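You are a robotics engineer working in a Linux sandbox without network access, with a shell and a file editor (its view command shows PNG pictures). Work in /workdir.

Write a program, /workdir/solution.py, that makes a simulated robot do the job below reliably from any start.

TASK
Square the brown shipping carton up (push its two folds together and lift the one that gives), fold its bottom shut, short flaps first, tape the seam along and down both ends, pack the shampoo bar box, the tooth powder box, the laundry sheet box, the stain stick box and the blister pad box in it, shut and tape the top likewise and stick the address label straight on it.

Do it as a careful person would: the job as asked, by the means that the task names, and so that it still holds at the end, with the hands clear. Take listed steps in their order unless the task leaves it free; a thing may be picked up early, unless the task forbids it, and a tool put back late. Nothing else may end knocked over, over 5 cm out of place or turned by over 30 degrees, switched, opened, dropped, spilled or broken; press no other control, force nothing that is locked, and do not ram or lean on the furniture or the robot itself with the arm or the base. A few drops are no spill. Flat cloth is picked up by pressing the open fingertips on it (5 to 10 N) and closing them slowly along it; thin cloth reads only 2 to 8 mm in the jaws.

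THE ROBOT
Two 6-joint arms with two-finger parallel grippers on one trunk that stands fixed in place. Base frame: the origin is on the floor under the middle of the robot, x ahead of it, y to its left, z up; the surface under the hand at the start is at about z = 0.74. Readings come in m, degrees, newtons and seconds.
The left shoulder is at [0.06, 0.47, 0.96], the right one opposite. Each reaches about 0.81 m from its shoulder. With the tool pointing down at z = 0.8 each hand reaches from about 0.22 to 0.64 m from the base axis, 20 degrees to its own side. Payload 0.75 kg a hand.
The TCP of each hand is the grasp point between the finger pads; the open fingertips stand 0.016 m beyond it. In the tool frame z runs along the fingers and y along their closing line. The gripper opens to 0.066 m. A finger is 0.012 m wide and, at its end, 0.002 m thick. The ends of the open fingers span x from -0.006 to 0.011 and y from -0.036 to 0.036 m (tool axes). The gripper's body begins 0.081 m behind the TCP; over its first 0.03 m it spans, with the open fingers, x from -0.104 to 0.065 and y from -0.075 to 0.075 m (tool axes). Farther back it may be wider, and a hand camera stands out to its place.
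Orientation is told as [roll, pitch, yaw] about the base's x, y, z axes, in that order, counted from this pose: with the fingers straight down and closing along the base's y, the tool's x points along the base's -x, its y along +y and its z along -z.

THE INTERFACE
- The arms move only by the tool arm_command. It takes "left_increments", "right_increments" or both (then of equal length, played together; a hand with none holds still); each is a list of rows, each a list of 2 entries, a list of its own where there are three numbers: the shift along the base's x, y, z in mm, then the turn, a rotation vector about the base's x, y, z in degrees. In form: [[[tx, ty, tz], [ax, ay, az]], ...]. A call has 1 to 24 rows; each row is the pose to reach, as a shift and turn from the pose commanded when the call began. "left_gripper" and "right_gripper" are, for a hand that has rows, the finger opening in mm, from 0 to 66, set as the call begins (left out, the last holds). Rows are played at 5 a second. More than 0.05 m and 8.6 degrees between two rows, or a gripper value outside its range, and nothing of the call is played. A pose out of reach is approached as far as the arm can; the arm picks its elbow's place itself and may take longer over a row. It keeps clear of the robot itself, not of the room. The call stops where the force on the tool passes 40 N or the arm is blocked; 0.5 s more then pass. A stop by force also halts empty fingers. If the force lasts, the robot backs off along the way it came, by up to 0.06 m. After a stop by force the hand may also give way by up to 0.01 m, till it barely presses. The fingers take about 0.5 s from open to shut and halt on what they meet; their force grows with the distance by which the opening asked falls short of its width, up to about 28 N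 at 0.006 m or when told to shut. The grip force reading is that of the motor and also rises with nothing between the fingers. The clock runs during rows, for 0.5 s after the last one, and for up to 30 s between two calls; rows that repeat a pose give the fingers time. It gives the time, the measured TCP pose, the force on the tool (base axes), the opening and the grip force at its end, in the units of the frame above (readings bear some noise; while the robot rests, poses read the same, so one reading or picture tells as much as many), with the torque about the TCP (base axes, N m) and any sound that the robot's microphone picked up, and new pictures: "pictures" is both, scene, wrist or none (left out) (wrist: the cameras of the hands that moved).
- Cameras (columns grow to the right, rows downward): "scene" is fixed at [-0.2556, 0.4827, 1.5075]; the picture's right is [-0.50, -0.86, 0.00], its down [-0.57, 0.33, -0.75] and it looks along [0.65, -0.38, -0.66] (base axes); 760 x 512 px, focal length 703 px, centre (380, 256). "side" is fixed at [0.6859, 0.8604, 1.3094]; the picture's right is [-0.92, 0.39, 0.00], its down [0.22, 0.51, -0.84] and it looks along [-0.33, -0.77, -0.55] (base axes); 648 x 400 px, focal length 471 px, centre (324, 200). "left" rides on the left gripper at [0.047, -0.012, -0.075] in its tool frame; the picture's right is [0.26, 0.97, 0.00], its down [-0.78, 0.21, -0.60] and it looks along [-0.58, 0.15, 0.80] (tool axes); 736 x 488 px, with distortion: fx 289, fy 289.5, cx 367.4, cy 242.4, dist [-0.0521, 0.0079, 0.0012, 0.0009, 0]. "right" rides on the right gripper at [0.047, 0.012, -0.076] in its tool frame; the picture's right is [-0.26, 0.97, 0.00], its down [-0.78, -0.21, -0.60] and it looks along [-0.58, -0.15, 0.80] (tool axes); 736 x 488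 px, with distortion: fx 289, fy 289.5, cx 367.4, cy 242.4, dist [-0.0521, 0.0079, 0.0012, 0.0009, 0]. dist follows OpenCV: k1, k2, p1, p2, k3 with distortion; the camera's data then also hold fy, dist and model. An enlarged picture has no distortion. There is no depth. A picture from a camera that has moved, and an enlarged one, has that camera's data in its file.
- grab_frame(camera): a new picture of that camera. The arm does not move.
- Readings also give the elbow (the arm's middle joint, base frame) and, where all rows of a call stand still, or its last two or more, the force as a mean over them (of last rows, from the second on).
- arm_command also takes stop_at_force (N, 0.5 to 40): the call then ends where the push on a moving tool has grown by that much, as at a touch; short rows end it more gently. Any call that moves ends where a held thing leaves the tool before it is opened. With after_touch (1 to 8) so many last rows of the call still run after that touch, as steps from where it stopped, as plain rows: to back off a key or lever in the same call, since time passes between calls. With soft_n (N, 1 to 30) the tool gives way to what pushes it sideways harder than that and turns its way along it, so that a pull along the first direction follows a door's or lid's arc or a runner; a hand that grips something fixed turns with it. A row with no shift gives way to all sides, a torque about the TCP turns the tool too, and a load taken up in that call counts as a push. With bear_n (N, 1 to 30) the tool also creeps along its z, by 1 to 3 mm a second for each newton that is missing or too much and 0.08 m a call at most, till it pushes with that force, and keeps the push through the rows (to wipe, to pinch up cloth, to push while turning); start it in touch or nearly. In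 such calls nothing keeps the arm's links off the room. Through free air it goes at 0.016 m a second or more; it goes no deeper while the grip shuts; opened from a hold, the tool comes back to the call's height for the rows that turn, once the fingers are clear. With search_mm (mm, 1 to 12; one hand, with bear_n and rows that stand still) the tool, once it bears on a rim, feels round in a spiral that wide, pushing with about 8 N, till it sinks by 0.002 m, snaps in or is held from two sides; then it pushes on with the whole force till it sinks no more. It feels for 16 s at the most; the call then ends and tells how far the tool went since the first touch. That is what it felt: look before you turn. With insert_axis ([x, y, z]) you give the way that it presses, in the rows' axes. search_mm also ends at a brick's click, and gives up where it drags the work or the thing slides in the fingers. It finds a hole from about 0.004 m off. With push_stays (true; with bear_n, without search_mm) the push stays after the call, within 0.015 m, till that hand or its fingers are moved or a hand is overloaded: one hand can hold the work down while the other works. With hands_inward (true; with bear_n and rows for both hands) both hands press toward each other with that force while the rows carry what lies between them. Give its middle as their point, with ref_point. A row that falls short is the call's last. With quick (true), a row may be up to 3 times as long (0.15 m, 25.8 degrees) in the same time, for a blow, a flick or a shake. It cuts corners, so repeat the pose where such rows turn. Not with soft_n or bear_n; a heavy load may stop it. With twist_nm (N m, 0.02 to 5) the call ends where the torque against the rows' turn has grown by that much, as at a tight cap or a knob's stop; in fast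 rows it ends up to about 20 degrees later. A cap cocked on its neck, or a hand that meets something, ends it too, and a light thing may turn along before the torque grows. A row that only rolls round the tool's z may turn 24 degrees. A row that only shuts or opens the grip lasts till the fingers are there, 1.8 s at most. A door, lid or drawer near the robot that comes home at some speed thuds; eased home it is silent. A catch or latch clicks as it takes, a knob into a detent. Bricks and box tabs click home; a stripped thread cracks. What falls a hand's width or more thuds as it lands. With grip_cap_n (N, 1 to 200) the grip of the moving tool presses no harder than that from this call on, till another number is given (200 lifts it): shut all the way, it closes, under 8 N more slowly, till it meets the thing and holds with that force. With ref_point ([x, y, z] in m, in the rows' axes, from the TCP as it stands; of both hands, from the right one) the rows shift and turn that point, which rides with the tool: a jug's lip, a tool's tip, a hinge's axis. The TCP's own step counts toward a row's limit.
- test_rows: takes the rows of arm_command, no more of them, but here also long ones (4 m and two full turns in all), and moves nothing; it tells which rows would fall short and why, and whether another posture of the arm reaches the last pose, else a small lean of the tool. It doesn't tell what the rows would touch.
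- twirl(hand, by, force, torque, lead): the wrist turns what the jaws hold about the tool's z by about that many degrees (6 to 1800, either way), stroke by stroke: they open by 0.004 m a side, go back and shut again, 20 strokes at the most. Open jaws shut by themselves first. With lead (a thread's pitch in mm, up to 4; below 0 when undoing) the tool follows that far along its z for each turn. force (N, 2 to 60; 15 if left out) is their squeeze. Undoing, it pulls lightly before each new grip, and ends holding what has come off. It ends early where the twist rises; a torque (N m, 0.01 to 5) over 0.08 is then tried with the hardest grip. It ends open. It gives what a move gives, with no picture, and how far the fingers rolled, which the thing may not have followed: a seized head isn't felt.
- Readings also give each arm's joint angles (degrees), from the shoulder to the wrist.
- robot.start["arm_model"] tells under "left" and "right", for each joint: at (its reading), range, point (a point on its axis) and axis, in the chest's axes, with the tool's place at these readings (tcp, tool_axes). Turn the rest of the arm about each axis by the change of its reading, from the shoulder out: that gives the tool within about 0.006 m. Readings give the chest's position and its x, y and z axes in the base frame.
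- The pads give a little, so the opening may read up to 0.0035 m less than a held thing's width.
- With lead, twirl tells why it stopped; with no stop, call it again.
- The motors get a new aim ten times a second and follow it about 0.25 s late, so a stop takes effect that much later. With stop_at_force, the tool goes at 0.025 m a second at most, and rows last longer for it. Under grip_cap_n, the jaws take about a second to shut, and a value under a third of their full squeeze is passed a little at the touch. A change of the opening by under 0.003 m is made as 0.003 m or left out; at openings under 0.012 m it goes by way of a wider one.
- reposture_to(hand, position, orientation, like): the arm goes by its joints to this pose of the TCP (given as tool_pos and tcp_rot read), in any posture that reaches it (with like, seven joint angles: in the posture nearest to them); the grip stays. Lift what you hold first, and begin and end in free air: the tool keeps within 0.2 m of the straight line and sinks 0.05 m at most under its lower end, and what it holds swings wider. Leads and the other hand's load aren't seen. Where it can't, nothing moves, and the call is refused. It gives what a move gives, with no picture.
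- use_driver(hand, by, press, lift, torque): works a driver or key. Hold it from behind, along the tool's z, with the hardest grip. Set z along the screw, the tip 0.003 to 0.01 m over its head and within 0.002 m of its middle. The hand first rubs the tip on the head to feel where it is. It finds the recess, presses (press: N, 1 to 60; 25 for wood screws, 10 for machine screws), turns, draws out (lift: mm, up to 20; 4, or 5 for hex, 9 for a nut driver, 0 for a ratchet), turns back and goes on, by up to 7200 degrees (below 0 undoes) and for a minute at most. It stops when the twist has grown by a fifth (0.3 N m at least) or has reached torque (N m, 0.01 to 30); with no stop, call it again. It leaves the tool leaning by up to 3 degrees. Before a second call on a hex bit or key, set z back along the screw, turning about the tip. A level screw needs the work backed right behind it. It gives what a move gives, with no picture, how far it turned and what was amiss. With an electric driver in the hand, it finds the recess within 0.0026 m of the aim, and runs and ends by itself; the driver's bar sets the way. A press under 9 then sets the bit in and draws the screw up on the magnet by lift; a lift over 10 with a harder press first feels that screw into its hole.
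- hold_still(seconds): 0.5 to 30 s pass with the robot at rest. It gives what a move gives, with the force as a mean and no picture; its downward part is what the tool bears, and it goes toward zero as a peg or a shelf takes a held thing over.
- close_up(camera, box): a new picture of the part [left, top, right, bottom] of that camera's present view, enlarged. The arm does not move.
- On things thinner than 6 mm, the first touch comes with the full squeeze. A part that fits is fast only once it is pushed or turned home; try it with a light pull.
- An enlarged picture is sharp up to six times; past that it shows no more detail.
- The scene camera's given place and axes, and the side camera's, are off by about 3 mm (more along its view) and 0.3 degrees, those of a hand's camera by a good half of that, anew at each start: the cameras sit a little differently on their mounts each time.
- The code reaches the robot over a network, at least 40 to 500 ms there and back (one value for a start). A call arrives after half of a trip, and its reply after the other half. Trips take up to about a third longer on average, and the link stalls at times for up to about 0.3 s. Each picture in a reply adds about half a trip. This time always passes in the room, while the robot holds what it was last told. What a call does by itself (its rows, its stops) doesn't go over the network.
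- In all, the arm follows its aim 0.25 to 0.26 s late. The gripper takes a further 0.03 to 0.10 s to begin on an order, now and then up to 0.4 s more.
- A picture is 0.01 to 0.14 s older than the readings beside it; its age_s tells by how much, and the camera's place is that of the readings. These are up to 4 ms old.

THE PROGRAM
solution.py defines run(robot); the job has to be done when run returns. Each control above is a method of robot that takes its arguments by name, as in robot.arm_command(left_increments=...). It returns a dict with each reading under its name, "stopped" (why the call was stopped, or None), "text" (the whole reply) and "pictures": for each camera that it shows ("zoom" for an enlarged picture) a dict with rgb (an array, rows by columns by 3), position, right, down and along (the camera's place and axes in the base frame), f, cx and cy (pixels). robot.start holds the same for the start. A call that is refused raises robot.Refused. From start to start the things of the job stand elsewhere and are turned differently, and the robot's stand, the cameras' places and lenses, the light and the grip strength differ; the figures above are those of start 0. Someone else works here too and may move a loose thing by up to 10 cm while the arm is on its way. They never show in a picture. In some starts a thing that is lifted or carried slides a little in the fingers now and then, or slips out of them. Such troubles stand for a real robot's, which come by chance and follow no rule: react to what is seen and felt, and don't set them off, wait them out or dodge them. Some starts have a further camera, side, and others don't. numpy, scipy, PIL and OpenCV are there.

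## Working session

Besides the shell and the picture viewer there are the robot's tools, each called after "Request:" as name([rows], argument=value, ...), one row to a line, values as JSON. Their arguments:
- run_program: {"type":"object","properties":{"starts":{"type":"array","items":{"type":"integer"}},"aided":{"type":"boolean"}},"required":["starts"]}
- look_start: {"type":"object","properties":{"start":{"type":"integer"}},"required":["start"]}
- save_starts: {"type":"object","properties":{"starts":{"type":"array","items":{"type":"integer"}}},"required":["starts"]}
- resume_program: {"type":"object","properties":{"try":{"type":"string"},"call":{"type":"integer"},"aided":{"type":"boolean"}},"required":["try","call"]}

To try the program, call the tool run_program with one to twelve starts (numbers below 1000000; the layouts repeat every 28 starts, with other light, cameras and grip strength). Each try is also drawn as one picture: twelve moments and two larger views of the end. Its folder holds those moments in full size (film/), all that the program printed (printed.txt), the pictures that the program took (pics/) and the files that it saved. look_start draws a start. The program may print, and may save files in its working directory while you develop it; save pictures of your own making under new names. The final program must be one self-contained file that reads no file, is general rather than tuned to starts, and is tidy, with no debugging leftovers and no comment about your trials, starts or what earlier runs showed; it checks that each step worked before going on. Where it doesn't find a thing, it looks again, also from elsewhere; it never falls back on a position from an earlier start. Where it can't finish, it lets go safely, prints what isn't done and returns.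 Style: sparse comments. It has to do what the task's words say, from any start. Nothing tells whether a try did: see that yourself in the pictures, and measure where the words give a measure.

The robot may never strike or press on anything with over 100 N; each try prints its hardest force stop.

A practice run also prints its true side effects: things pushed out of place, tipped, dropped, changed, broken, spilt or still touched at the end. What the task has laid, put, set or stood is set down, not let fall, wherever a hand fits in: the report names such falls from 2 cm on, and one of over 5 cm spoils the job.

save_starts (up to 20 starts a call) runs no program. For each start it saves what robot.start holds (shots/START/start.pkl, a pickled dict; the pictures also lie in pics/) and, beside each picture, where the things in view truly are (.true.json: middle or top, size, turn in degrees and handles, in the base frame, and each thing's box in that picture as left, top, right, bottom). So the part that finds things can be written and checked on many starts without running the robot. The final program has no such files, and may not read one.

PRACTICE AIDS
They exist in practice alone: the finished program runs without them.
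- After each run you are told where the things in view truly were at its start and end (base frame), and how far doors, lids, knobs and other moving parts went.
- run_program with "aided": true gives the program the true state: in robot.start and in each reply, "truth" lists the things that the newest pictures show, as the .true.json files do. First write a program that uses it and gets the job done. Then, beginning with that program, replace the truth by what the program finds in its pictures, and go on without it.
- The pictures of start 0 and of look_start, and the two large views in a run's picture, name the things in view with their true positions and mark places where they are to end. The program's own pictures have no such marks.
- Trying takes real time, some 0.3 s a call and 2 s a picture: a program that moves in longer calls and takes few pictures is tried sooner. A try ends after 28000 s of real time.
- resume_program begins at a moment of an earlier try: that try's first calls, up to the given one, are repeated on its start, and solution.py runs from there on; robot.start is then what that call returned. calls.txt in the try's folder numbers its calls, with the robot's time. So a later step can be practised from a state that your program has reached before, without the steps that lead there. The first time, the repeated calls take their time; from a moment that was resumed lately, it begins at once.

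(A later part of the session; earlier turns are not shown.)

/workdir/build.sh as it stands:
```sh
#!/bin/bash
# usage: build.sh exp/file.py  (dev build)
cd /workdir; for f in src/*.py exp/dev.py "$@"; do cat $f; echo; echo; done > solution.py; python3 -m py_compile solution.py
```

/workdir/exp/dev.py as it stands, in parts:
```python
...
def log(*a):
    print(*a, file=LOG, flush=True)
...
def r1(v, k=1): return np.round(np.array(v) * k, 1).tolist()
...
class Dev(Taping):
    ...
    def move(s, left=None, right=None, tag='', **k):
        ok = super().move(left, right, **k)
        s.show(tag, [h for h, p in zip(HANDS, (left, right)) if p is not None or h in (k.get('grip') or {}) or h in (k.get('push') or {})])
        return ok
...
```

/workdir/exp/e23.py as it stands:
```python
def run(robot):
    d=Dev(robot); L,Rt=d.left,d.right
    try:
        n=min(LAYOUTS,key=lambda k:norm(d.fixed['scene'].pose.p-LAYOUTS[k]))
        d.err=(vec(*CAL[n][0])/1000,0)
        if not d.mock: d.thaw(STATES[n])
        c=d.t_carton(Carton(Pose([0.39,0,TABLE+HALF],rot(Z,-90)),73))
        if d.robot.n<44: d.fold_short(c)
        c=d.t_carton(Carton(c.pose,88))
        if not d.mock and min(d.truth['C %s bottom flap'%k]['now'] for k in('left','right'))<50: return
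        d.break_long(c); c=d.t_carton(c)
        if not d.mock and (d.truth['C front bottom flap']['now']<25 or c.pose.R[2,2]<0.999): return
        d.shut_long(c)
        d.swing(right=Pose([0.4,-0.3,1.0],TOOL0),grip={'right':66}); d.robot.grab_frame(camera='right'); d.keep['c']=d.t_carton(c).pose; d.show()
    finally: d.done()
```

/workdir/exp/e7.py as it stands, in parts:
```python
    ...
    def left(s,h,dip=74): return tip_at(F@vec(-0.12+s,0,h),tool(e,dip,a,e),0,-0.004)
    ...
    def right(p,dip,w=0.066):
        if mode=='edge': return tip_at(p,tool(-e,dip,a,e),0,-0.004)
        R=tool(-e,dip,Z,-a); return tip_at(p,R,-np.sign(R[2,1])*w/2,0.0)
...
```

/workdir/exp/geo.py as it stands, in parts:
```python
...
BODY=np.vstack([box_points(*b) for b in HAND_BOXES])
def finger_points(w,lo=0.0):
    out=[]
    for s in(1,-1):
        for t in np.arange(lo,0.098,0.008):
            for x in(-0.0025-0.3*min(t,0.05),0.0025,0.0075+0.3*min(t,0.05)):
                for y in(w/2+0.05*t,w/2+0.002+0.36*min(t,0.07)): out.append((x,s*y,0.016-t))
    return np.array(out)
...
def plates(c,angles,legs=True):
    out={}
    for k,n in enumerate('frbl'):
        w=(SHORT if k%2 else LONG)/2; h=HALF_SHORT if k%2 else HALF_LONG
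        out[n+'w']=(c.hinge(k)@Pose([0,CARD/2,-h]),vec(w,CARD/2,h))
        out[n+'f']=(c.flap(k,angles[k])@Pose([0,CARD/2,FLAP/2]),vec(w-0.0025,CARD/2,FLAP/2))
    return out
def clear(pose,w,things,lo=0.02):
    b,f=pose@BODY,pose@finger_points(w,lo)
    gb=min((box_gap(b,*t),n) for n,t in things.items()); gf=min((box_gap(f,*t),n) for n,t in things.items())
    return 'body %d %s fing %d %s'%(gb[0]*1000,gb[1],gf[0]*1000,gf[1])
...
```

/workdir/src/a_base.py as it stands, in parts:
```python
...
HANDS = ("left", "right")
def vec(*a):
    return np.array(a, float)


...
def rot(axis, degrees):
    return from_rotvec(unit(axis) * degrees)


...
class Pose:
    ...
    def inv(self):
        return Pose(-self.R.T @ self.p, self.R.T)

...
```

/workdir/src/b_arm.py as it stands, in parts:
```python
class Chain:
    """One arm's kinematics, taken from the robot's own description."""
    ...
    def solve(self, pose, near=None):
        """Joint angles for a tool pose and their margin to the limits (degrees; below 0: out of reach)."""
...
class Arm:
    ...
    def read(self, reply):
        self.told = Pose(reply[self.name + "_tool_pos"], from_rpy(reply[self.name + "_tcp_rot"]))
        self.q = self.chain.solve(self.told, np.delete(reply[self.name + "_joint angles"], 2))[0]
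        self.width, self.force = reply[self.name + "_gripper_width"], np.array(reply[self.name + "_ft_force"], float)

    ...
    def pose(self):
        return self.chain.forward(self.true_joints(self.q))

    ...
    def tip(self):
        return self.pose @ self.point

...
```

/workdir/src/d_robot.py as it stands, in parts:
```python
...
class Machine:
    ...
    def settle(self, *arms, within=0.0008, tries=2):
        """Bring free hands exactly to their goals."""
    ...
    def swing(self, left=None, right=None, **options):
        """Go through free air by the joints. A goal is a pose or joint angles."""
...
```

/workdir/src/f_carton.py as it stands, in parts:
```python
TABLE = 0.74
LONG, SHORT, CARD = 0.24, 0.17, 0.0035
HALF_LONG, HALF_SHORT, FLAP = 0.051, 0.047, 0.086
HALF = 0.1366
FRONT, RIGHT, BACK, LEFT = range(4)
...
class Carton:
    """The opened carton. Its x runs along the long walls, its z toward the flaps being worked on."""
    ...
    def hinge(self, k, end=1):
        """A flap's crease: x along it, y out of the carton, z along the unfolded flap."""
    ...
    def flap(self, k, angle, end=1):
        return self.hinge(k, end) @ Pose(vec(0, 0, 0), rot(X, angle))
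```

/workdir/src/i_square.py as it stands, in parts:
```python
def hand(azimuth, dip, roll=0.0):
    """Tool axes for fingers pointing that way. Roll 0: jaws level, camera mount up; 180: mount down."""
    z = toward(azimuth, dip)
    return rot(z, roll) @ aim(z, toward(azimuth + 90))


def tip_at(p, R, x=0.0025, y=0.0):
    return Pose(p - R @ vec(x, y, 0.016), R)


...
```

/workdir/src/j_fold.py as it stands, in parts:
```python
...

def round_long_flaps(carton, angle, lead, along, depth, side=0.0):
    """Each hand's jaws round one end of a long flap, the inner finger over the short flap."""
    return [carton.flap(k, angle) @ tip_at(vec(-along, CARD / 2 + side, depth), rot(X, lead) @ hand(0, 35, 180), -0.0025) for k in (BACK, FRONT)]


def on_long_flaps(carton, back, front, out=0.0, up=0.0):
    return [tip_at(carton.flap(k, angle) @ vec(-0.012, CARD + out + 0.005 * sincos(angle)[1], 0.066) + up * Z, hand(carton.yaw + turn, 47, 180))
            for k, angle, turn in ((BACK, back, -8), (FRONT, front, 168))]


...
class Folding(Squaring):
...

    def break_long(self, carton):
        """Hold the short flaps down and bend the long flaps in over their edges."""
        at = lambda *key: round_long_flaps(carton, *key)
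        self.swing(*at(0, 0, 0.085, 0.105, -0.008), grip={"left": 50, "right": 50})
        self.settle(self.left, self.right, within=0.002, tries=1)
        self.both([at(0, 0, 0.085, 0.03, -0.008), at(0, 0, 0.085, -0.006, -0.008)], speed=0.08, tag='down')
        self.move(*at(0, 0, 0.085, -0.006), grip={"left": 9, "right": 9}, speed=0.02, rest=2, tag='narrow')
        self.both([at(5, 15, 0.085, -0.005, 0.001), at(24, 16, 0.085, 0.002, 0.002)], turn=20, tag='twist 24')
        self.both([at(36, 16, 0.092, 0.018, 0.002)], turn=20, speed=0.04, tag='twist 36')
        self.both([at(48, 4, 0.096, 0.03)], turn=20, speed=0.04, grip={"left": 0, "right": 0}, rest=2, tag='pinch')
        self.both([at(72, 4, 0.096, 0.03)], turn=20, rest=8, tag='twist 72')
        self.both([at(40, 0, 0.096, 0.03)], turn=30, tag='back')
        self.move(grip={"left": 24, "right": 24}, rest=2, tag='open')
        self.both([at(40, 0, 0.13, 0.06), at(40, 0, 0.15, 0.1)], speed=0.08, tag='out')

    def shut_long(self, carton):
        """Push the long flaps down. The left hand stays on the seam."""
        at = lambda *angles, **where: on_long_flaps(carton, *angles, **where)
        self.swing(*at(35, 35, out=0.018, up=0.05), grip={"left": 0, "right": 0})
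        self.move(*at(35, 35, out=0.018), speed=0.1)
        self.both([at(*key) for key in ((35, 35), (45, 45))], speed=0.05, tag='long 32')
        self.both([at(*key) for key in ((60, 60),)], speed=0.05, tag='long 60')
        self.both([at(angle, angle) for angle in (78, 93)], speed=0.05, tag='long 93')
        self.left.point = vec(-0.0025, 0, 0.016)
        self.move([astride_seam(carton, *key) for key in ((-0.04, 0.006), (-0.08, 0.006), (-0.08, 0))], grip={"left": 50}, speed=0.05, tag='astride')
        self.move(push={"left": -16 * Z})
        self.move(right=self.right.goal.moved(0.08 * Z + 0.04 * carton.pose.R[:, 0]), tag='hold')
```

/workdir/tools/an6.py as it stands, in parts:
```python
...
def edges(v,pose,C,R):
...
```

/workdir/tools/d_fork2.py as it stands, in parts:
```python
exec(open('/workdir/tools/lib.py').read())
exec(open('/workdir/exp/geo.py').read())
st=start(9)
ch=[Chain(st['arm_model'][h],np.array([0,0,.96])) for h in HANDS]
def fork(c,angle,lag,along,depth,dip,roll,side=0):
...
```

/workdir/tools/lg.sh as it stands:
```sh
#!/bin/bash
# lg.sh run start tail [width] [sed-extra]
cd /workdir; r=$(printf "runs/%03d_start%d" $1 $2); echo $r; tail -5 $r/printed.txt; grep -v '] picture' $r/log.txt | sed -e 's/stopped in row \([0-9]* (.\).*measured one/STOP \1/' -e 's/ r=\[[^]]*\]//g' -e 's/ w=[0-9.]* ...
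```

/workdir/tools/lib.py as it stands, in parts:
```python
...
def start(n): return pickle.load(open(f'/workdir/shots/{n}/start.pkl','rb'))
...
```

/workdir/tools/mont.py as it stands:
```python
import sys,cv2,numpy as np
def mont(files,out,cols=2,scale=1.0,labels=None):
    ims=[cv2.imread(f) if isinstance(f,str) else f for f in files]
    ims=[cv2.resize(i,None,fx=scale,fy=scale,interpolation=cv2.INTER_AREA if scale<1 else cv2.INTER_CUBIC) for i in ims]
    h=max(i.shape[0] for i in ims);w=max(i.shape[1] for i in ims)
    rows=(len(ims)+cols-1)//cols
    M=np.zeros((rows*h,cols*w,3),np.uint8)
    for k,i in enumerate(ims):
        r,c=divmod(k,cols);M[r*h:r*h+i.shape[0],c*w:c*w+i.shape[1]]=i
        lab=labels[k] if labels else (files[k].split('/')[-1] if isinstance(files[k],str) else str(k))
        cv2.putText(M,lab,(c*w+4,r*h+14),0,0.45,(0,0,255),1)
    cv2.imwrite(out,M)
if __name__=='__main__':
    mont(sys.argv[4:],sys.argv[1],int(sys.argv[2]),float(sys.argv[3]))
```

```bash
cd /workdir && cat > tools/d_fork3.py <<'E'
exec(open('/workdir/tools/lib.py').read())
exec(open('/workdir/exp/geo.py').read())
st=start(9)
ch=[Chain(st['arm_model'][h],np.array([0,0,.96])) for h in HANDS]
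def fork(c,roll,jaws,a,dip,flip,along=0.085,up=0):
    return [c.hinge(k)@tip_at(vec(-along,-a,-0.004+up),hand(0,dip,roll+flip),0.0025,(jaws/2)*(1 if flip else -1)) for k in (BACK,FRONT)]
for cz in(TABLE+HALF,TABLE+0.058):
  c=Carton(Pose([0.39,0,cz],rot(Z,-90)))
  for flip in(0,180):
    for dip,a in((30,0.045),):
      print('z',cz,'dip',dip,'flip',flip,'a',a); q=[None,None]
      for roll,jaws in((20,.066),(35,.066),(50,.066),(70,.066),(90,.066),(105,.066),(105,.045),(105,.03),(105,.02)):
        P=fork(c,roll,jaws,a,dip,flip); out=''
        for i in(0,1):
            q[i],m=ch[i].solve(P[i],q[i]); out+=' %s m%d'%(np.round(q[i]).astype(int).tolist(),m)
        f=P[0]@finger_points(jaws); n=len(f)//2; up,lo=(f[n:],f[:n]) if flip else (f[:n],f[n:])
        def lim(pts,off):
            p=c.hinge(BACK).inv()@pts; r=np.hypot(p[:,1],p[:,2]); ok=(p[:,0]>-0.1175)&(r<0.086)
            ang=np.degrees(np.arctan2(-p[:,1],p[:,2])+np.arcsin(off/r))[ok]; return ang,p[ok],r[ok]
        an,p,r=lim(up,CARD); k=an.argmax(); an2=lim(lo,0)[0].min()
        T=plates(c,[an[k],90,an[k],90]); 
        print(roll,jaws,'psi %.0f at u %.0f r %.0f, max %.0f'%(an[k],p[k,0]*1000,r[k]*1000,an2),out.replace(', ',' '),clear(P[0],jaws,T)[:12],'low %.3f'%(P[0]@BODY)[:,2].min())
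E
python3 tools/d_fork3.py
```

```text
z 0.8766 dip 30 flip 0 a 0.045
20 0.066 psi -9 at u -112 r 62, max 61  [27 28 93 74 53 -128] m42 [38 10 123 89 43 -102] m55 body 24 bf f low 0.922
35 0.066 psi 3 at u -99 r 68, max 64  [28 27 94 73 53 -142] m32 [38 10 121 88 43 -84] m57 body 24 bf f low 0.929
50 0.066 psi 14 at u -94 r 78, max 68  [29 26 94 73 53 -157] m18 [38 10 119 86 43 -67] m58 body 25 bf f low 0.929
70 0.066 psi 31 at u -53 r 58, max 76  [29 24 96 74 52 -177] m-1 [37 11 117 84 44 -45] m58 body 29 ff f low 0.930
90 0.066 psi 46 at u -52 r 73, max 71  [30 22 99 75 51 -197] m-22 [36 12 114 82 45 -24] m57 body 36 bf f low 0.936
105 0.066 psi 56 at u -54 r 84, max 65  [31 21 101 76 50 -214] m-38 [35 14 113 82 46 -9] m56 body 41 ff f low 0.930
105 0.045 psi 65 at u -64 r 70, max 65  [30 22 102 77 50 -216] m-40 [35 14 115 84 46 -11] m56 body 47 bf f low 0.921
105 0.03 psi 74 at u -71 r 61, max 65  [29 23 102 77 51 -217] m-42 [35 14 116 85 46 -13] m55 body 53 bf f low 0.915
105 0.02 psi 82 at u -76 r 56, max 65  [29 23 102 78 51 -218] m-42 [34 14 117 86 46 -15] m55 body 59 bf f low 0.910
z 0.8766 dip 30 flip 180 a 0.045
20 0.066 psi -9 at u -112 r 62, max 61  [27 28 93 74 54 51] m41 [38 10 124 90 43 77] m54 body 26 bf f low 0.887
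35 0.066 psi 3 at u -99 r 68, max 64  [27 27 93 74 53 37] m42 [38 10 122 89 43 95] m56 body 23 bf f low 0.899
50 0.066 psi 14 at u -94 r 78, max 68  [28 26 94 73 53 23] m43 [38 10 120 87 43 112] m57 body 25 bf f low 0.916
70 0.066 psi 31 at u -53 r 58, max 76  [29 25 95 74 52 4] m45 [38 11 118 85 44 134] m40 body 29 bf f low 0.928
90 0.066 psi 46 at u -52 r 73, max 71  [30 23 98 74 51 -17] m47 [37 12 115 83 44 156] m19 body 35 bf f low 0.936
105 0.066 psi 56 at u -54 r 84, max 65  [31 22 100 75 50 -33] m48 [36 13 114 82 45 171] m3 body 41 bf f low 0.931
105 0.045 psi 65 at u -64 r 70, max 65  [30 23 100 76 51 -35] m47 [36 13 116 84 45 169] m6 body 47 bf f low 0.922
105 0.03 psi 74 at u -71 r 61, max 65  [29 23 101 77 51 -36] m46 [35 13 117 85 45 167] m8 body 53 ff f low 0.916
105 0.02 psi 82 at u -76 r 56, max 65  [29 24 101 77 51 -37] m46 [35 14 118 86 45 165] m9 body 59 ff f low 0.912
z 0.798 dip 30 flip 0 a 0.045
20 0.066 psi -9 at u -112 r 62, max 61  [27 37 95 82 51 -142] m33 [38 22 125 105 45 -122] m48 body 24 bf f low 0.844
35 0.066 psi 3 at u -99 r 68, max 64  [28 35 96 82 51 -156] m18 [38 22 124 103 44 -105] m48 body 24 bf f low 0.851
50 0.066 psi 14 at u -94 r 78, max 68  [29 34 97 82 50 -171] m4 [38 21 122 101 44 -88] m48 body 25 bf f low 0.850
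70 0.066 psi 31 at u -53 r 58, max 76  [29 33 99 83 49 -191] m-16 [37 22 120 98 44 -65] m48 body 29 ff f low 0.851
90 0.066 psi 46 at u -52 r 73, max 71  [30 31 102 85 49 -213] m-37 [36 23 118 96 45 -43] m47 body 36 bf f low 0.857
105 0.066 psi 56 at u -54 r 84, max 65  [31 30 104 86 48 -229] m-54 [35 24 116 95 45 -27] m45 body 41 ff f low 0.851
105 0.045 psi 65 at u -64 r 70, max 65  [30 31 104 87 49 -231] m-56 [35 25 117 97 46 -30] m45 body 47 bf f low 0.842
105 0.03 psi 74 at u -71 r 61, max 65  [29 32 104 87 49 -232] m-57 [35 25 118 98 46 -32] m44 body 53 bf f low 0.836
105 0.02 psi 82 at u -76 r 56, max 65  [29 33 104 87 49 -233] m-58 [34 26 119 99 46 -33] m44 body 59 bf f low 0.832
z 0.798 dip 30 flip 180 a 0.045
20 0.066 psi -9 at u -112 r 62, max 61  [27 37 95 82 51 38] m32 [38 22 126 105 45 56] m47 body 26 bf f low 0.808
35 0.066 psi 3 at u -99 r 68, max 64  [27 36 96 82 51 24] m33 [38 22 124 104 44 74] m48 body 23 bf f low 0.820
50 0.066 psi 14 at u -94 r 78, max 68  [28 35 96 82 50 9] m35 [38 21 123 102 44 91] m48 body 25 bf f low 0.838
70 0.066 psi 31 at u -53 r 58, max 76  [29 33 98 83 50 -11] m36 [38 22 121 99 44 114] m48 body 29 bf f low 0.850
90 0.066 psi 46 at u -52 r 73, max 71  [30 32 101 84 49 -32] m38 [37 22 118 97 44 136] m38 body 35 bf f low 0.857
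105 0.066 psi 56 at u -54 r 84, max 65  [31 31 103 85 48 -48] m39 [36 23 117 96 45 152] m22 body 41 bf f low 0.852
105 0.045 psi 65 at u -64 r 70, max 65  [30 32 103 86 49 -50] m38 [36 24 118 97 45 149] m25 body 47 bf f low 0.843
105 0.03 psi 74 at u -71 r 61, max 65  [29 33 103 86 49 -51] m37 [35 25 119 99 46 148] m27 body 53 ff f low 0.837
105 0.02 psi 82 at u -76 r 56, max 65  [29 33 103 87 49 -52] m36 [35 25 120 99 46 146] m28 body 59 ff f low 0.833
```

```bash
cd /workdir && python3 - <<'E'
s=open('src/j_fold.py').read()
a=s.index('def round_long_flaps'); b=s.index('def on_long_flaps')
s=s[:a]+'''def across_corners(carton, roll, jaws, up=(0, 0), along=0.085):
    """Each hand's jaws round one end of a long flap, the lower finger lying on the short flap."""
    return [carton.hinge(k) @ tip_at(vec(-along, -0.05, h - 0.004), hand(0, 30, roll + flip), y=side * jaws / 2)
            for k, flip, side, h in zip((BACK, FRONT), (180, 0), (1, -1), np.zeros(2) + up)]


'''+s[b:]
a=s.index('    def break_long'); b=s.index('    def shut_long')
s=s[:a]+'''    def break_long(self, carton):
        """Hold the short flaps down and bend the long flaps in over their edges."""
        at = lambda *key: across_corners(carton, *key)
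        both = lambda value: dict.fromkeys(HANDS, value)
        self.left.point, self.right.point = vec(0.0025, 0.033, 0.016), vec(0.0025, -0.033, 0.016)
        self.swing(*at(10, 0.066, 0.1), grip=both(66))
        self.settle(self.left, self.right, within=0.002, tries=1)
        self.both([at(10, 0.066, 0.04), at(10, 0.066, 0.01)], speed=0.08, tag='down')
        self.move(*at(22, 0.066, -0.004), push=both(-14 * Z), speed=0.03, tag='press')
        up = vec(*[arm.tip[2] for arm in self.arms.values()]) - carton.pose.p[2] - HALF_SHORT
        log('up', r1(up, 1000))
        self.both([at(roll, 0.066, up) for roll in (22, 35, 50)], turn=25, tag='roll 50')
        self.both([at(roll, 0.066, up) for roll in (60, 72)], turn=25, tag='roll 72')
        self.both([at(roll, 0.066, up) for roll in (84, 96)], turn=25, tag='roll 96')
        for jaws in (56, 46):
            self.move(*at(96, jaws / 1000, up), grip=both(jaws), rest=4, tag='jaws')
        self.move(*at(80, 0.066, up + 0.004), grip=both(66), push=both(0), tag='back')
        self.both([at(70, 0.066, up + 0.008, 0.1), at(70, 0.066, up + 0.02, 0.14), at(70, 0.066, 0.06, 0.175)], speed=0.08, tag='out')

'''+s[b:]
s=s.replace('''        at = lambda *angles, **where: on_long_flaps(carton, *angles, **where)
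''','''        at = lambda *angles, **where: on_long_flaps(carton, *angles, **where)
        self.left.point = self.right.point = vec(0.0025, 0, 0.016)
''').replace('at(35, 35,','at(32, 32,').replace('(35, 35), (45','(32, 32), (45')
open('src/j_fold.py','w').write(s)
E
./build.sh exp/state.py exp/e23.py && python3 tools/mock.py 9
```

```text
start 9 calls 28 t 64
```

Request:
resume_program(try="040_start9", call=45, aided=true)

```text
start 9: the program ran to its end; ended at 130 s after 31 calls; force stops 0; side effects: wj carton back bottom is still touched; wj carton front bottom is still touched; picture: runs/043_start9/film.png
truly, at the start (base frame, m): brown shipping carton middle [0.447, 0.091, 0.742], turned -94.0 degrees; shampoo bar box middle [0.374, 0.376, 0.757], turned -178.0 degrees; brown shipping carton inside top [0.402, 0.095, 0.828], turned -94.0 degrees; tooth powder box middle [0.51, 0.356, 0.758], turned -23.0 degrees; laundry sheet box middle [0.598, 0.466, 0.755], turned 5.0 degrees; stain stick box middle [0.545, 0.561, 0.756], turned -170.0 degrees; blister pad box middle [0.732, 0.308, 0.753], turned -6.0 degrees; address label middle [0.538, -0.456, 0.815], turned -97.0 degrees; brown shipping carton back bottom flap middle [0.34, -0.071, 0.752], turned to 0.0 degrees (shut 90.0, open 0.0); brown shipping carton right bottom flap middle [0.341, -0.106, 0.745], turned to -0.0 degrees (shut 90.0, open 0.0); brown shipping carton front bottom flap middle [0.353, 0.098, 0.742], turned to 0.0 degrees (shut 90.0, open 0.0); brown shipping carton back wall middle [0.434, -0.078, 0.752], turned to 178.0 degrees (shut 90.0, open 0.0); brown shipping carton left bottom flap middle [0.36, 0.133, 0.749], turned to 0.0 degrees (shut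 90.0, open 0.0); brown shipping carton left wall middle [0.449, 0.126, 0.749], turned to 2.0 degrees (shut 90.0, open 0.0); brown shipping carton back top flap middle [0.527, -0.085, 0.752], turned to 0.0 degrees (shut 90.0, open 0.0); brown shipping carton front top flap middle [0.54, 0.084, 0.742], turned to 0.0 degrees (shut 90.0, open 0.0)
truly, at the end (base frame, m): brown shipping carton middle [0.299, 0.001, 0.876], turned -87.0 degrees; shampoo bar box middle [0.374, 0.376, 0.757], turned -178.0 degrees; brown shipping carton inside top [0.385, 0.006, 0.922], turned -87.0 degrees; tooth powder box middle [0.51, 0.356, 0.758], turned -23.0 degrees; laundry sheet box middle [0.598, 0.466, 0.755], turned 5.0 degrees; stain stick box middle [0.545, 0.561, 0.756], turned -170.0 degrees; blister pad box middle [0.732, 0.308, 0.753], turned -6.0 degrees; address label middle [0.538, -0.456, 0.815], turned -97.0 degrees; brown shipping carton left bottom flap middle [0.381, 0.084, 0.923], turned to 90.0 degrees (shut 90.0, open 0.0); brown shipping carton left wall middle [0.38, 0.127, 0.875], turned to 89.9 degrees (shut 90.0, open 0.0); brown shipping carton back bottom flap middle [0.428, 0.008, 0.928], turned to 90.3 degrees (shut 90.0, open 0.0); brown shipping carton front bottom flap middle [0.341, 0.004, 0.927], turned to 90.3 degrees (shut 90.0, open 0.0); brown shipping carton back wall middle [0.472, 0.009, 0.878], turned to 90.1 degrees (shut 90.0, open 0.0); brown shipping carton left top flap middle [0.381, 0.126, 0.785], turned to 0.0 degrees (shut 90.0, open 0.0); brown shipping carton right bottom flap middle [0.389, -0.073, 0.925], turned to 90.0 degrees (shut 90.0, open 0.0); brown shipping carton back top flap middle [0.474, 0.008, 0.784], turned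 to -1.0 degrees (shut 90.0, open 0.0)
truly, parts that move: brown shipping carton back bottom flap turns from 90 (shut) to 0 (open) degrees: 0 at the start, -1.5 to 90.3 on the way, 90.3 at the end; brown shipping carton right bottom flap turns from 90 (shut) to 0 (open) degrees: -0 at the start, -0 to 103.8 on the way, 90 at the end; brown shipping carton front bottom flap turns from 90 (shut) to 0 (open) degrees: 0 at the start, -1.4 to 90.3 on the way, 90.3 at the end; brown shipping carton back wall turns from 90 (shut) to 0 (open) degrees: 178 at the start, 89.2 to 178 on the way, 90.1 at the end; brown shipping carton left bottom flap turns from 90 (shut) to 0 (open) degrees: 0 at the start, 0 to 97.2 on the way, 90 at the end; brown shipping carton left wall turns from 90 (shut) to 0 (open) degrees: 2 at the start, 2 to 90.8 on the way, 89.9 at the end; brown shipping carton back top flap turns from 90 (shut) to 0 (open) degrees: 0 at the start, -1 to 1.4 on the way, -1 at the end; brown shipping carton front top flap turns from 90 (shut) to 0 (open) degrees: 0 at the start, 0 to 3.5 on the way, 3.5 at the end
```

```bash
cd /workdir && tools/lg.sh 43 9 24 230
```

```text
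runs/043_start9
carton [393.5, 0.3, 875.9] yaw -90.9 z [-0. 0. 1.] th 87.5 parts 10 res 1.1 bbf=-1.5 fbf=-1.4 lbf=55.8 lw=87.5 rbf=56.8 C=[307, 5, 876]/-91/90
[53] t=91.2 | l [458 90 1032] d=[-0.8 -0.2 -1.4] F=[2 0 2] | r [320 -92 1038] d=[-0.8 -0.0 -0.1] F=[6 4 -1] # bbf=-1.5 fbf=-1.4 lbf=55.8 lw=87.5 rbf=56.8 C=[307 5 876]/-91/90
[54] down t=93.3 | l [461 91 948] d=[2.1 0.6 4.2] F=[1 0 4] | r [323 -91 953] d=[2.2 1.2 4.8] F=[0 -1 6] # bbf=-1.5 fbf=-1.4 lbf=78.6 lw=87.5 rbf=80.4 C=[307 5 876]/-91/90
[55] press t=95.1 | l [461 86 949] d=[2.8 -0.4 13.3] F=[3 1 21] | r [327 -88 947] d=[3.0 0.8 7.0] F=[0 -1 16] # bbf=-1.5 fbf=-1.4 lbf=94.8 lw=87.8 rbf=103.8 C=[308 5 876]/-91/90
up [11.5, 5.4]
[56] roll 50 t=97.2 | l [452 82 962] d=[3.0 1.9 -1.2] F=[6 -5 8] | r [331 -81 960] d=[-3.7 2.1 0.3] F=[-3 -3 10] # bbf=13.3 fbf=13.7 lbf=92.4 lw=89.4 rbf=99.1 C=[304 6 876]/-93/90
[57] roll 72 t=99.1 | l [447 83 967] d=[8.2 6.1 -1.9] F=[10 -5 8] | r [338 -76 965] d=[-8.2 4.7 0.9] F=[-5 -3 10] # bbf=30.0 fbf=31.0 lbf=93.5 lw=90.8 rbf=97.1 C=[303 7 876]/-94/90
[58] roll 96 t=100.9 | l [434 82 967] d=[8.5 6.4 -4.5] F=[10 -5 6] | r [350 -75 964] d=[-9.9 5.3 -0.5] F=[-8 -3 9] # bbf=49.5 fbf=48.6 lbf=97.2 lw=90.7 rbf=97.8 C=[304 7 876]/-94/90
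[59] jaws t=102.6 | l [430 81 966] d=[4.4 2.9 -0.3] F=[4 -2 9] | r [350 -76 961] d=[-8.9 7.3 1.2] F=[-1 6 10] # bbf=53.8 fbf=53.2 lbf=90.0 lw=90.7 rbf=95.2 C=[303 6 876]/-94/90
[60] jaws t=104.3 | l [427 81 963] d=[0.9 0.6 0.4] F=[4 -3 10] | r [350 -80 956] d=[-8.6 5.9 -0.2] F=[-1 4 10] # bbf=59.3 fbf=60.4 lbf=88.4 lw=90.5 rbf=96.7 C=[303 5 876]/-93/90
[61] back t=106.1 | l [436 78 974] d=[2.3 2.0 -0.5] F=[-4 3 1] | r [349 -79 969] d=[-1.6 1.3 0.6] F=[0 2 -4] # bbf=34.5 fbf=35.8 lbf=87.5 lw=88.8 rbf=87.4 C=[307 3 876]/-91/90
[62] out t=108.4 | l [442 167 1017] d=[0.6 0.2 0.4] F=[8 -4 -1] | r [344 -171 1018] d=[0.9 -0.2 -1.0] F=[2 2 -5] # bbf=28.7 fbf=28.7 lbf=84.9 lw=89.9 rbf=84.9 C=[306 -1 876]/-90/90
carton [393.0, -1.1, 875.6] yaw -90.0 z [0. 0. 1.] th 89.9 parts 10 res 1.7 bbf=28.7 fbf=28.7 lbf=84.9 lw=89.9 rbf=84.9 C=[306, -1, 876]/-90/90
[65] t=113.3 | l [462 21 1057] d=[-1.4 0.2 0.6] F=[-10 9 -5] | r [315 -28 1058] d=[-0.3 -0.4 1.5] F=[-4 -6 -2] # bbf=28.7 btf=1.4 fbf=28.7 lbf=84.9 lw=89.9 rbf=84.9 C=[306 -1 876]/-90/90
[66] t=114.7 | l [462 21 1009] d=[-0.5 0.0 2.8] F=[-2 1 2] | r [313 -28 1007] d=[-1.7 -0.0 0.5] F=[1 0 4] # bbf=28.7 btf=1.4 fbf=28.7 lbf=84.9 lw=89.9 rbf=84.9 C=[306 -1 876]/-90/90
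[67] long 32 t=116.4 | l [440 26 994] d=[5.9 4.8 6.1] F=[12 -7 2] | r [338 -23 993] d=[-5.8 4.8 5.2] F=[-7 -5 1] # bbf=36.3 btf=1.4 fbf=36.4 ftf=0.8 lbf=86.0 lw=89.9 rbf=86.0 C=[307 0 876]/-89/90
[68] long 60 t=117.7 | l [430 26 984] d=[7.7 4.5 8.8] F=[11 -6 3] | r [349 -22 981] d=[-6.8 5.9 5.9] F=[-7 -5 4] # bbf=49.5 btf=1.4 fbf=51.6 ftf=0.7 lbf=87.4 lw=89.9 rbf=87.4 C=[307 0 876]/-89/90
[69] long 93 t=119.3 | l [418 24 944] d=[7.7 3.5 7.6] F=[1 2 6] | r [361 -20 945] d=[-6.5 7.8 8.1] F=[-1 2 7] # bbf=88.5 btf=1.4 fbf=88.4 ftf=0.5 lbf=89.6 lw=89.8 rbf=89.6 C=[307 0 876]/-88/90
[70] astride t=122.0 | l [393 85 949] d=[3.6 -0.2 5.8] F=[0 -1 6] # bbf=81.0 btf=1.4 fbf=90.0 ftf=0.5 lbf=89.7 lw=89.9 rbf=89.7 C=[300 -1 876]/-87/90
[71] t=124.0 | l [392 85 949] d=[2.6 -0.5 5.5] F=[3 -2 15] # bbf=90.1 btf=1.4 fbf=90.3 ftf=0.5 lbf=90.0 lw=89.9 rbf=90.0 C=[299 0 876]/-87/90
[72] hold t=125.5 | r [368 -68 1018] d=[0.1 0.4 1.2] F=[2 2 -4] # bbf=90.3 btf=1.4 fbf=90.3 ftf=0.5 lbf=90.0 lw=89.9 rbf=90.0 C=[299 1 876]/-87/89
[73] t=129.4 | r [401 -299 1001] d=[1.3 0.8 1.3] F=[3 1 -3] # bbf=90.3 btf=-1.0 fbf=90.3 ftf=0.5 lbf=90.0 lw=89.9 rbf=90.0 C=[299 1 876]/-87/89
carton [385.5, 5.0, 876.1] yaw -87.2 z [-0.01 0.01 1. ] th 89.9 parts 11 res 1.9 bbf=90.3 btf=-1.0 fbf=90.3 ftf=3.5 lbf=90.0 lw=89.9 rbf=90.0 C=[299, 1, 876]/-87/89
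[76] t=129.4 | l [391 86 949] d=[2.1 0.2 5.2] F=[2 -1 16] | r [401 -299 1001] d=[1.3 0.8 1.3] F=[3 1 -3] # bbf=90.3 btf=-1.0 fbf=90.3 ftf=3.5 lbf=90.0 lw=89.9 rbf=90.0 C=[299 1 876]/-87/89
```

```bash
cd /workdir && cat exp/e20.py | head -40; grep -v '] picture' runs/036_start9/log.txt | sed -e 's/stopped in row \([0-9]* (.\).*measured one/STOP \1/' -e 's/ r=\[[^]]*\]//g' -e 's/ rt=[0-9]*//' -e 's/ # .* C=/ C=/' -e 's/  */ /g' | tail -48 | cut -c1-200; ls runs/036_start9/pics | head -30
```

```text
def in_hand(d):
    g=d.truth.get('red tape gun')
    if d.mock or not g: return ''
    c=np.array(g['centre'])+d.err[0]; h=np.array(g['handles'][0])-g['centre']
    P=d.right.pose; x=unit(-h)
    a=P.R.T@x
    return 'centre in hand %s handle dir: dip %.1f side %.1f'%(r1(P.inv()@c,1000),np.degrees(np.arctan2(-a[0],a[2])),np.degrees(np.arcsin(a[1])))
def run(robot):
    d=Dev(robot); d.err=(vec(-0.0036,-0.0026,0),0); L,Rt=d.left,d.right
    try:
        if not d.mock: d.thaw(STATES[9]); L.resume(); Rt.resume()
        else: d.reposture(L,Pose([0.45,0.1,1.05],hand(-96,33,180))); d.reposture(Rt,Pose([0.35,-0.15,1.05],hand(84,33,180)))
        c=d.t_carton(Carton(Pose([0.404,-0.022,TABLE+HALF],rot(Z,-96)),90)); t=c.pose.R[:,0]; s=heading(t)
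        on=lambda k,u,phi,r,out: c.flap(k,phi)@vec(u*(1 if k==BACK else -1),CARD+out+0.003*sincos(phi)[1],r)
        front=lambda phi,out=0,up=0: tip_at(on(FRONT,0.025,phi,0.066,out)+up*Z,hand(s+165,50,0))
        back=lambda phi,out=0,up=0: tip_at(on(BACK,-0.025,phi,0.066,out)+up*Z,hand(s-15,50,0))
        d.swing(back(22,0.015,0.07),front(22,0.015,0.07),grip={'left':0,'right':0}); d.move(back(22,0.015),front(22,0.015))
        for a,b in((22,55),(55,93)): d.move(*zip(*[(back(p),front(p)) for p in np.linspace(a,b,4)]),speed=0.05,tag='long')
        c=d.t_carton(c); t=c.pose.R[:,0]; s=heading(t)
        hold=lambda u,h: tip_at(c.pose@vec(u,0,HALF_LONG+CARD+h),hand(s,40,0),0.0075)
        d.move([hold(-0.04,0.006),hold(-0.08,0.006),hold(-0.08,0)],grip={'left':50},speed=0.05,tag='straddle'); L.point=vec(0.0075,0,0.016)
        d.move(push={'left':-14*Z},tag='hold')
        d.move(right=Rt.goal.moved(0.08*Z-0.04*Y))
        d.swing(right=Pose([0.4,-0.3,1.0],TOOL0),grip={'right':66}); d.robot.grab_frame(camera='right'); d.snap('scene',c.pose.p,0.22)
        T_=d.truth['red tape gun'] if not d.mock else dict(centre=[0.574,-0.251],yaw=8); log(T_)
        G=Pose([*T_['centre'][:2],0.769],rot(Z,T_['yaw'])).moved(d.err[0]); d.keep['G']=G
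        grasp=lambda al: Pose([-0.075,-0.019,-0.003],aim(toward(0,al),Y))
        P=G@grasp(48); g=grasp(32)
        P0=P.moved(0.13*Z); d.reposture(Rt,P0,Rt.chain.solve(P0,vec(0,0,0,0,-30,0))[0])
        d.move(right=P.moved(0.03*Z)); d.settle(Rt,tries=1)
        d.move(right=P,speed=0.05)
        d.move(grip={'right':0},rest=3); log(in_hand(d))
        Rt.load=[(-3.4*Z,g.inv()@vec(0.02,0,0))]; Rt.point=g.inv()@ROLLER
        d.move(right=P.moved(0.12*Z),speed=0.1,tag='lift'); log(in_hand(d)); d.snap('right')
        o=c.pose@vec(0,0,HALF_LONG+0.003)
        T=lambda u,h,pitch: gun_at(o+u*t+h*Z,s,pitch)@g
        def look(u=None):
            if u is not None: d.snap('right')
            log(t_gun(d,o,t),d.robot.last['right_ft_torque'],Rt.width); log(in_hand(d))
        d.move(right=Pose(P.p+0.3*Z-0.05*Y,P.R)); log(in_hand(d))
held [-40.6, 23.6, 68.8] dip 28.3 side 2.7 w 21.7 [0.36, 0.21, 0.22]
 roller [-31.5, -0.3, 13.0] pitch 36.5 yaw 0.5 tilt 1.6
[119] (-0.02 -0.025 40) t=183.7 | r [406 -148 1082] d=[-3.3 2.3 11.3] F=[0 -1 8] w=23.6 q=[22 27 64 60 101 9] C=[322 -22 876]/-86/90 || heard: rip
held [-40.6, 27.1, 66.8] dip 28.7 side 7.3 w 23.6 [1.1, 0.34, 0.31]
 roller [-47.0, 0.1, 11.3] pitch 30.6 yaw 1.1 tilt 2.4
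[120] (0.05 -0.025 40) t=186.6 | r [411 -216 1081] d=[-3.3 4.2 11.0] F=[9 4 4] w=23.8 q=[14 23 71 58 106 3] C=[322 -22 876]/-86/90 || heard: rip rip
held [-40.7, 27.9, 66.1] dip 28.6 side 7.5 w 23.8 [1.28, -0.01, -0.23]
 roller [21.2, 0.7, 11.8] pitch 30.6 yaw 1.1 tilt 2.4
[121] (0.11 -0.025 38) t=189.3 | r [415 -281 1075] d=[-3.3 5.2 10.6] F=[7 2 4] w=23.8 q=[6 21 75 56 111 -6] C=[322 -22 876]/-86/90 || heard: rip rip
held [-41.3, 27.9, 65.1] dip 28.9 side 8.0 w 23.8 [1.4, -0.03, -0.27]
 roller [80.5, 2.1, 13.5] pitch 28.1 yaw 1.1 tilt 2.9
[123] (0.135 -0.025 36) t=191.3 | r [418 -310 1067] d=[-2.0 6.5 8.5] F=[1 2 7] w=24.1 q=[1 22 77 56 113 -11] C=[322 -22 876]/-86/90 || heard: rip
held [-40.8, 29.2, 65.2] dip 28.8 side 8.5 w 24.1 [1.46, 0.06, -0.18]
 roller [103.8, 0.9, 14.2] pitch 25.6 yaw 1.4 tilt 2.7
[124] (0.15 -0.02 35) t=192.8 | r [422 -333 1061] d=[0.3 0.6 -0.1] F=[-6 0 -3] w=22.8 q=[-1 23 77 54 115 -9] C=[322 -22 876]/-86/90
held [-43.3, 13.7, 70.3] dip 28.8 side -4.6 w 22.8 [-0.38, -0.04, -0.09]
 roller [165.7, 3.1, -36.1] pitch 41.1 yaw -1.2 tilt -0.5
[125] (0.15 -0.01 35) t=194.1 | r [422 -334 1070] d=[0.3 -0.5 -0.8] F=[2 0 -9] w=22.8 q=[-1 23 75 55 116 -8] C=[322 -22 876]/-86/90
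held [-42.8, 14.6, 70.2] dip 27.9 side -4.4 w 22.8 [-0.52, -0.15, -0.17]
 roller [166.5, -0.4, -26.1] pitch 41.1 yaw -0.1 tilt -1.0
[126] (0.145 -0.015 35) t=195.3 | r [421 -329 1064] d=[-0.5 -0.1 -2.1] F=[1 0 -1] w=22.8 q=[-1 23 76 55 115 -8] C=[322 -22 876]/-86/90
held [-43.6, 13.9, 69.8] dip 28.4 side -4.7 w 22.8 [-0.38, 0.12, 0.16]
 roller [162.3, 0.6, -33.5] pitch 41.4 yaw -0.8 tilt -1.0
[127] (0.125 -0.015 35) t=197.0 | r [417 -304 1065] d=[-2.8 5.1 -0.4] F=[12 -1 -4] w=22.8 q=[2 22 77 56 113 -6] C=[322 -22 876]/-86/90
held [-42.6, 16.0, 69.7] dip 28.1 side -4.2 w 22.8 [-0.63, 0.09, 0.16]
 roller [134.8, -3.6, -29.0] pitch 40.9 yaw -0.1 tilt -1.0
[128] (0.125 -0.015 35) t=198.2 | r [417 -304 1065] d=[-3.2 5.4 -0.6] F=[12 -1 -6] w=22.9 q=[2 22 77 56 113 -5] C=[322 -22 876]/-86/90
held [-43.1, 17.2, 69.7] dip 28.3 side -3.5 w 22.9 [-1.0, 0.08, 0.2]
 roller [133.1, -4.2, -28.6] pitch 40.5 yaw -0.4 tilt -1.5
[130] (0.125 -0.04 32) t=200.6 | r [417 -311 1032] d=[-3.7 5.9 0.2] F=[0 -3 -1] w=22.9 q=[1 24 82 56 110 -12] C=[322 -22 876]/-86/90
held [-43.4, 16.4, 69.6] dip 28.5 side -4.1 w 22.9 [-0.74, 0.11, 0.05]
 roller [134.4, -4.8, -55.6] pitch 38.4 yaw -0.5 tilt -1.7
[131] (0.125 -0.065 30) t=202.4 | r [417 -316 1001] d=[-4.0 5.2 0.1] F=[0 -4 0] w=22.9 q=[0 26 85 56 108 -18] C=[322 -22 876]/-86/90
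held [-44.7, 16.2, 69.6] dip 29.2 side -4.0 w 22.9 [-0.68, 0.14, 0.16]
 roller [134.0, -2.4, -81.6] pitch 36.3 yaw -1.1 tilt -1.4
[133] (0.15 -0.065 30) t=204.3 | r [421 -347 1001] d=[-1.2 -0.5 0.0] F=[-8 1 -4] w=22.9 q=[-4 27 84 53 110 -21] C=[322 -22 876]/-86/90
held [-43.2, 12.9, 69.4] dip 28.6 side -4.6 w 22.9 [-0.32, -0.11, -0.23]
 roller [167.8, 0.1, -83.8] pitch 36.5 yaw -0.8 tilt -0.9
[134] (0.18 -0.065 30) t=206.2 | r [424 -377 1001] d=[-0.4 -0.4 0.2] F=[-9 2 -4] w=22.9 q=[-8 28 83 51 113 -23] C=[322 -22 876]/-86/90 || heard: snap
held [-43.2, 12.9, 69.2] dip 28.5 side -4.6 w 22.9 [-0.33, -0.09, -0.25]
 roller [197.9, 1.2, -83.6] pitch 36.5 yaw -0.8 tilt -0.9
[135] (0.2 0.0 30) t=209.0 | r [425 -397 1066] d=[-0.2 -0.4 0.2] F=[3 0 -8] w=22.9 q=[-10 25 75 54 122 -15] C=[322 -22 876]/-86/90
held [-43.0, 13.3, 70.2] dip 28.3 side -4.7 w 22.9 [-0.6, -0.1, -0.14]
 roller [216.5, 1.4, -18.5] pitch 36.5 yaw -0.6 tilt -0.5
[136] (0.24 0.06 30) t=210.5 | r [426 -409 1083] d=[-0.0 -0.0 -0.0] F=[-3 0 -5] w=22.9 q=[-12 25 72 55 125 -13] C=[322 -22 876]/-86/90 || right hand out of reach approached as far as the arm can: row 
held [-42.8, 12.7, 69.4] dip 28.1 side -4.9 w 22.9 [-0.44, -0.13, -0.15]
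 roller [229.4, 1.1, -0.4] pitch 36.5 yaw -0.8 tilt -0.9
carton [408.9, -16.4, 875.1] yaw -86.3 z [ 0. -0.01 1. ] th 89.9 parts 9 res 2.1 bbf=90.3 fbf=90.3 ftf=-0.7 lbf=90.0 lw=89.9 rbf=90.1 C=[322, -22, 876]/-86/90
141_right.json
141_right.png
142_scene.json
142_scene.png
143_side.json
143_side.png
144_scene.json
144_scene.png
145_side.json
145_side.png
153_zoom.json
153_zoom.png
160_zoom.json
160_zoom.png
164_zoom.json
164_zoom.png
169_zoom.json
169_zoom.png
170_zoom.json
170_zoom.png
171_right.json
171_right.png
172_scene.json
172_scene.png
173_side.json
173_side.png
```

```bash
cd /workdir && ls runs/036_start9/pics/*.png | tr '\n' ' '; python3 tools/mont.py view/m.png 2 0.9 runs/036_start9/pics/171_right.png $(ls runs/036_start9/pics/*_right.png | tail -1) $(ls runs/036_start9/pics/*_zoom.png | tail -4)
```

```text
runs/036_start9/pics/141_right.png runs/036_start9/pics/142_scene.png runs/036_start9/pics/143_side.png runs/036_start9/pics/144_scene.png runs/036_start9/pics/145_side.png runs/036_start9/pics/153_zoom.png runs/036_start9/pics/160_zoom.png runs/036_start9/pics/164_zoom.png runs/036_start9/pics/169_zoom.png runs/036_start9/pics/170_zoom.png runs/036_start9/pics/171_right.png runs/036_start9/pics/172_scene.png runs/036_start9/pics/173_side.png 
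```

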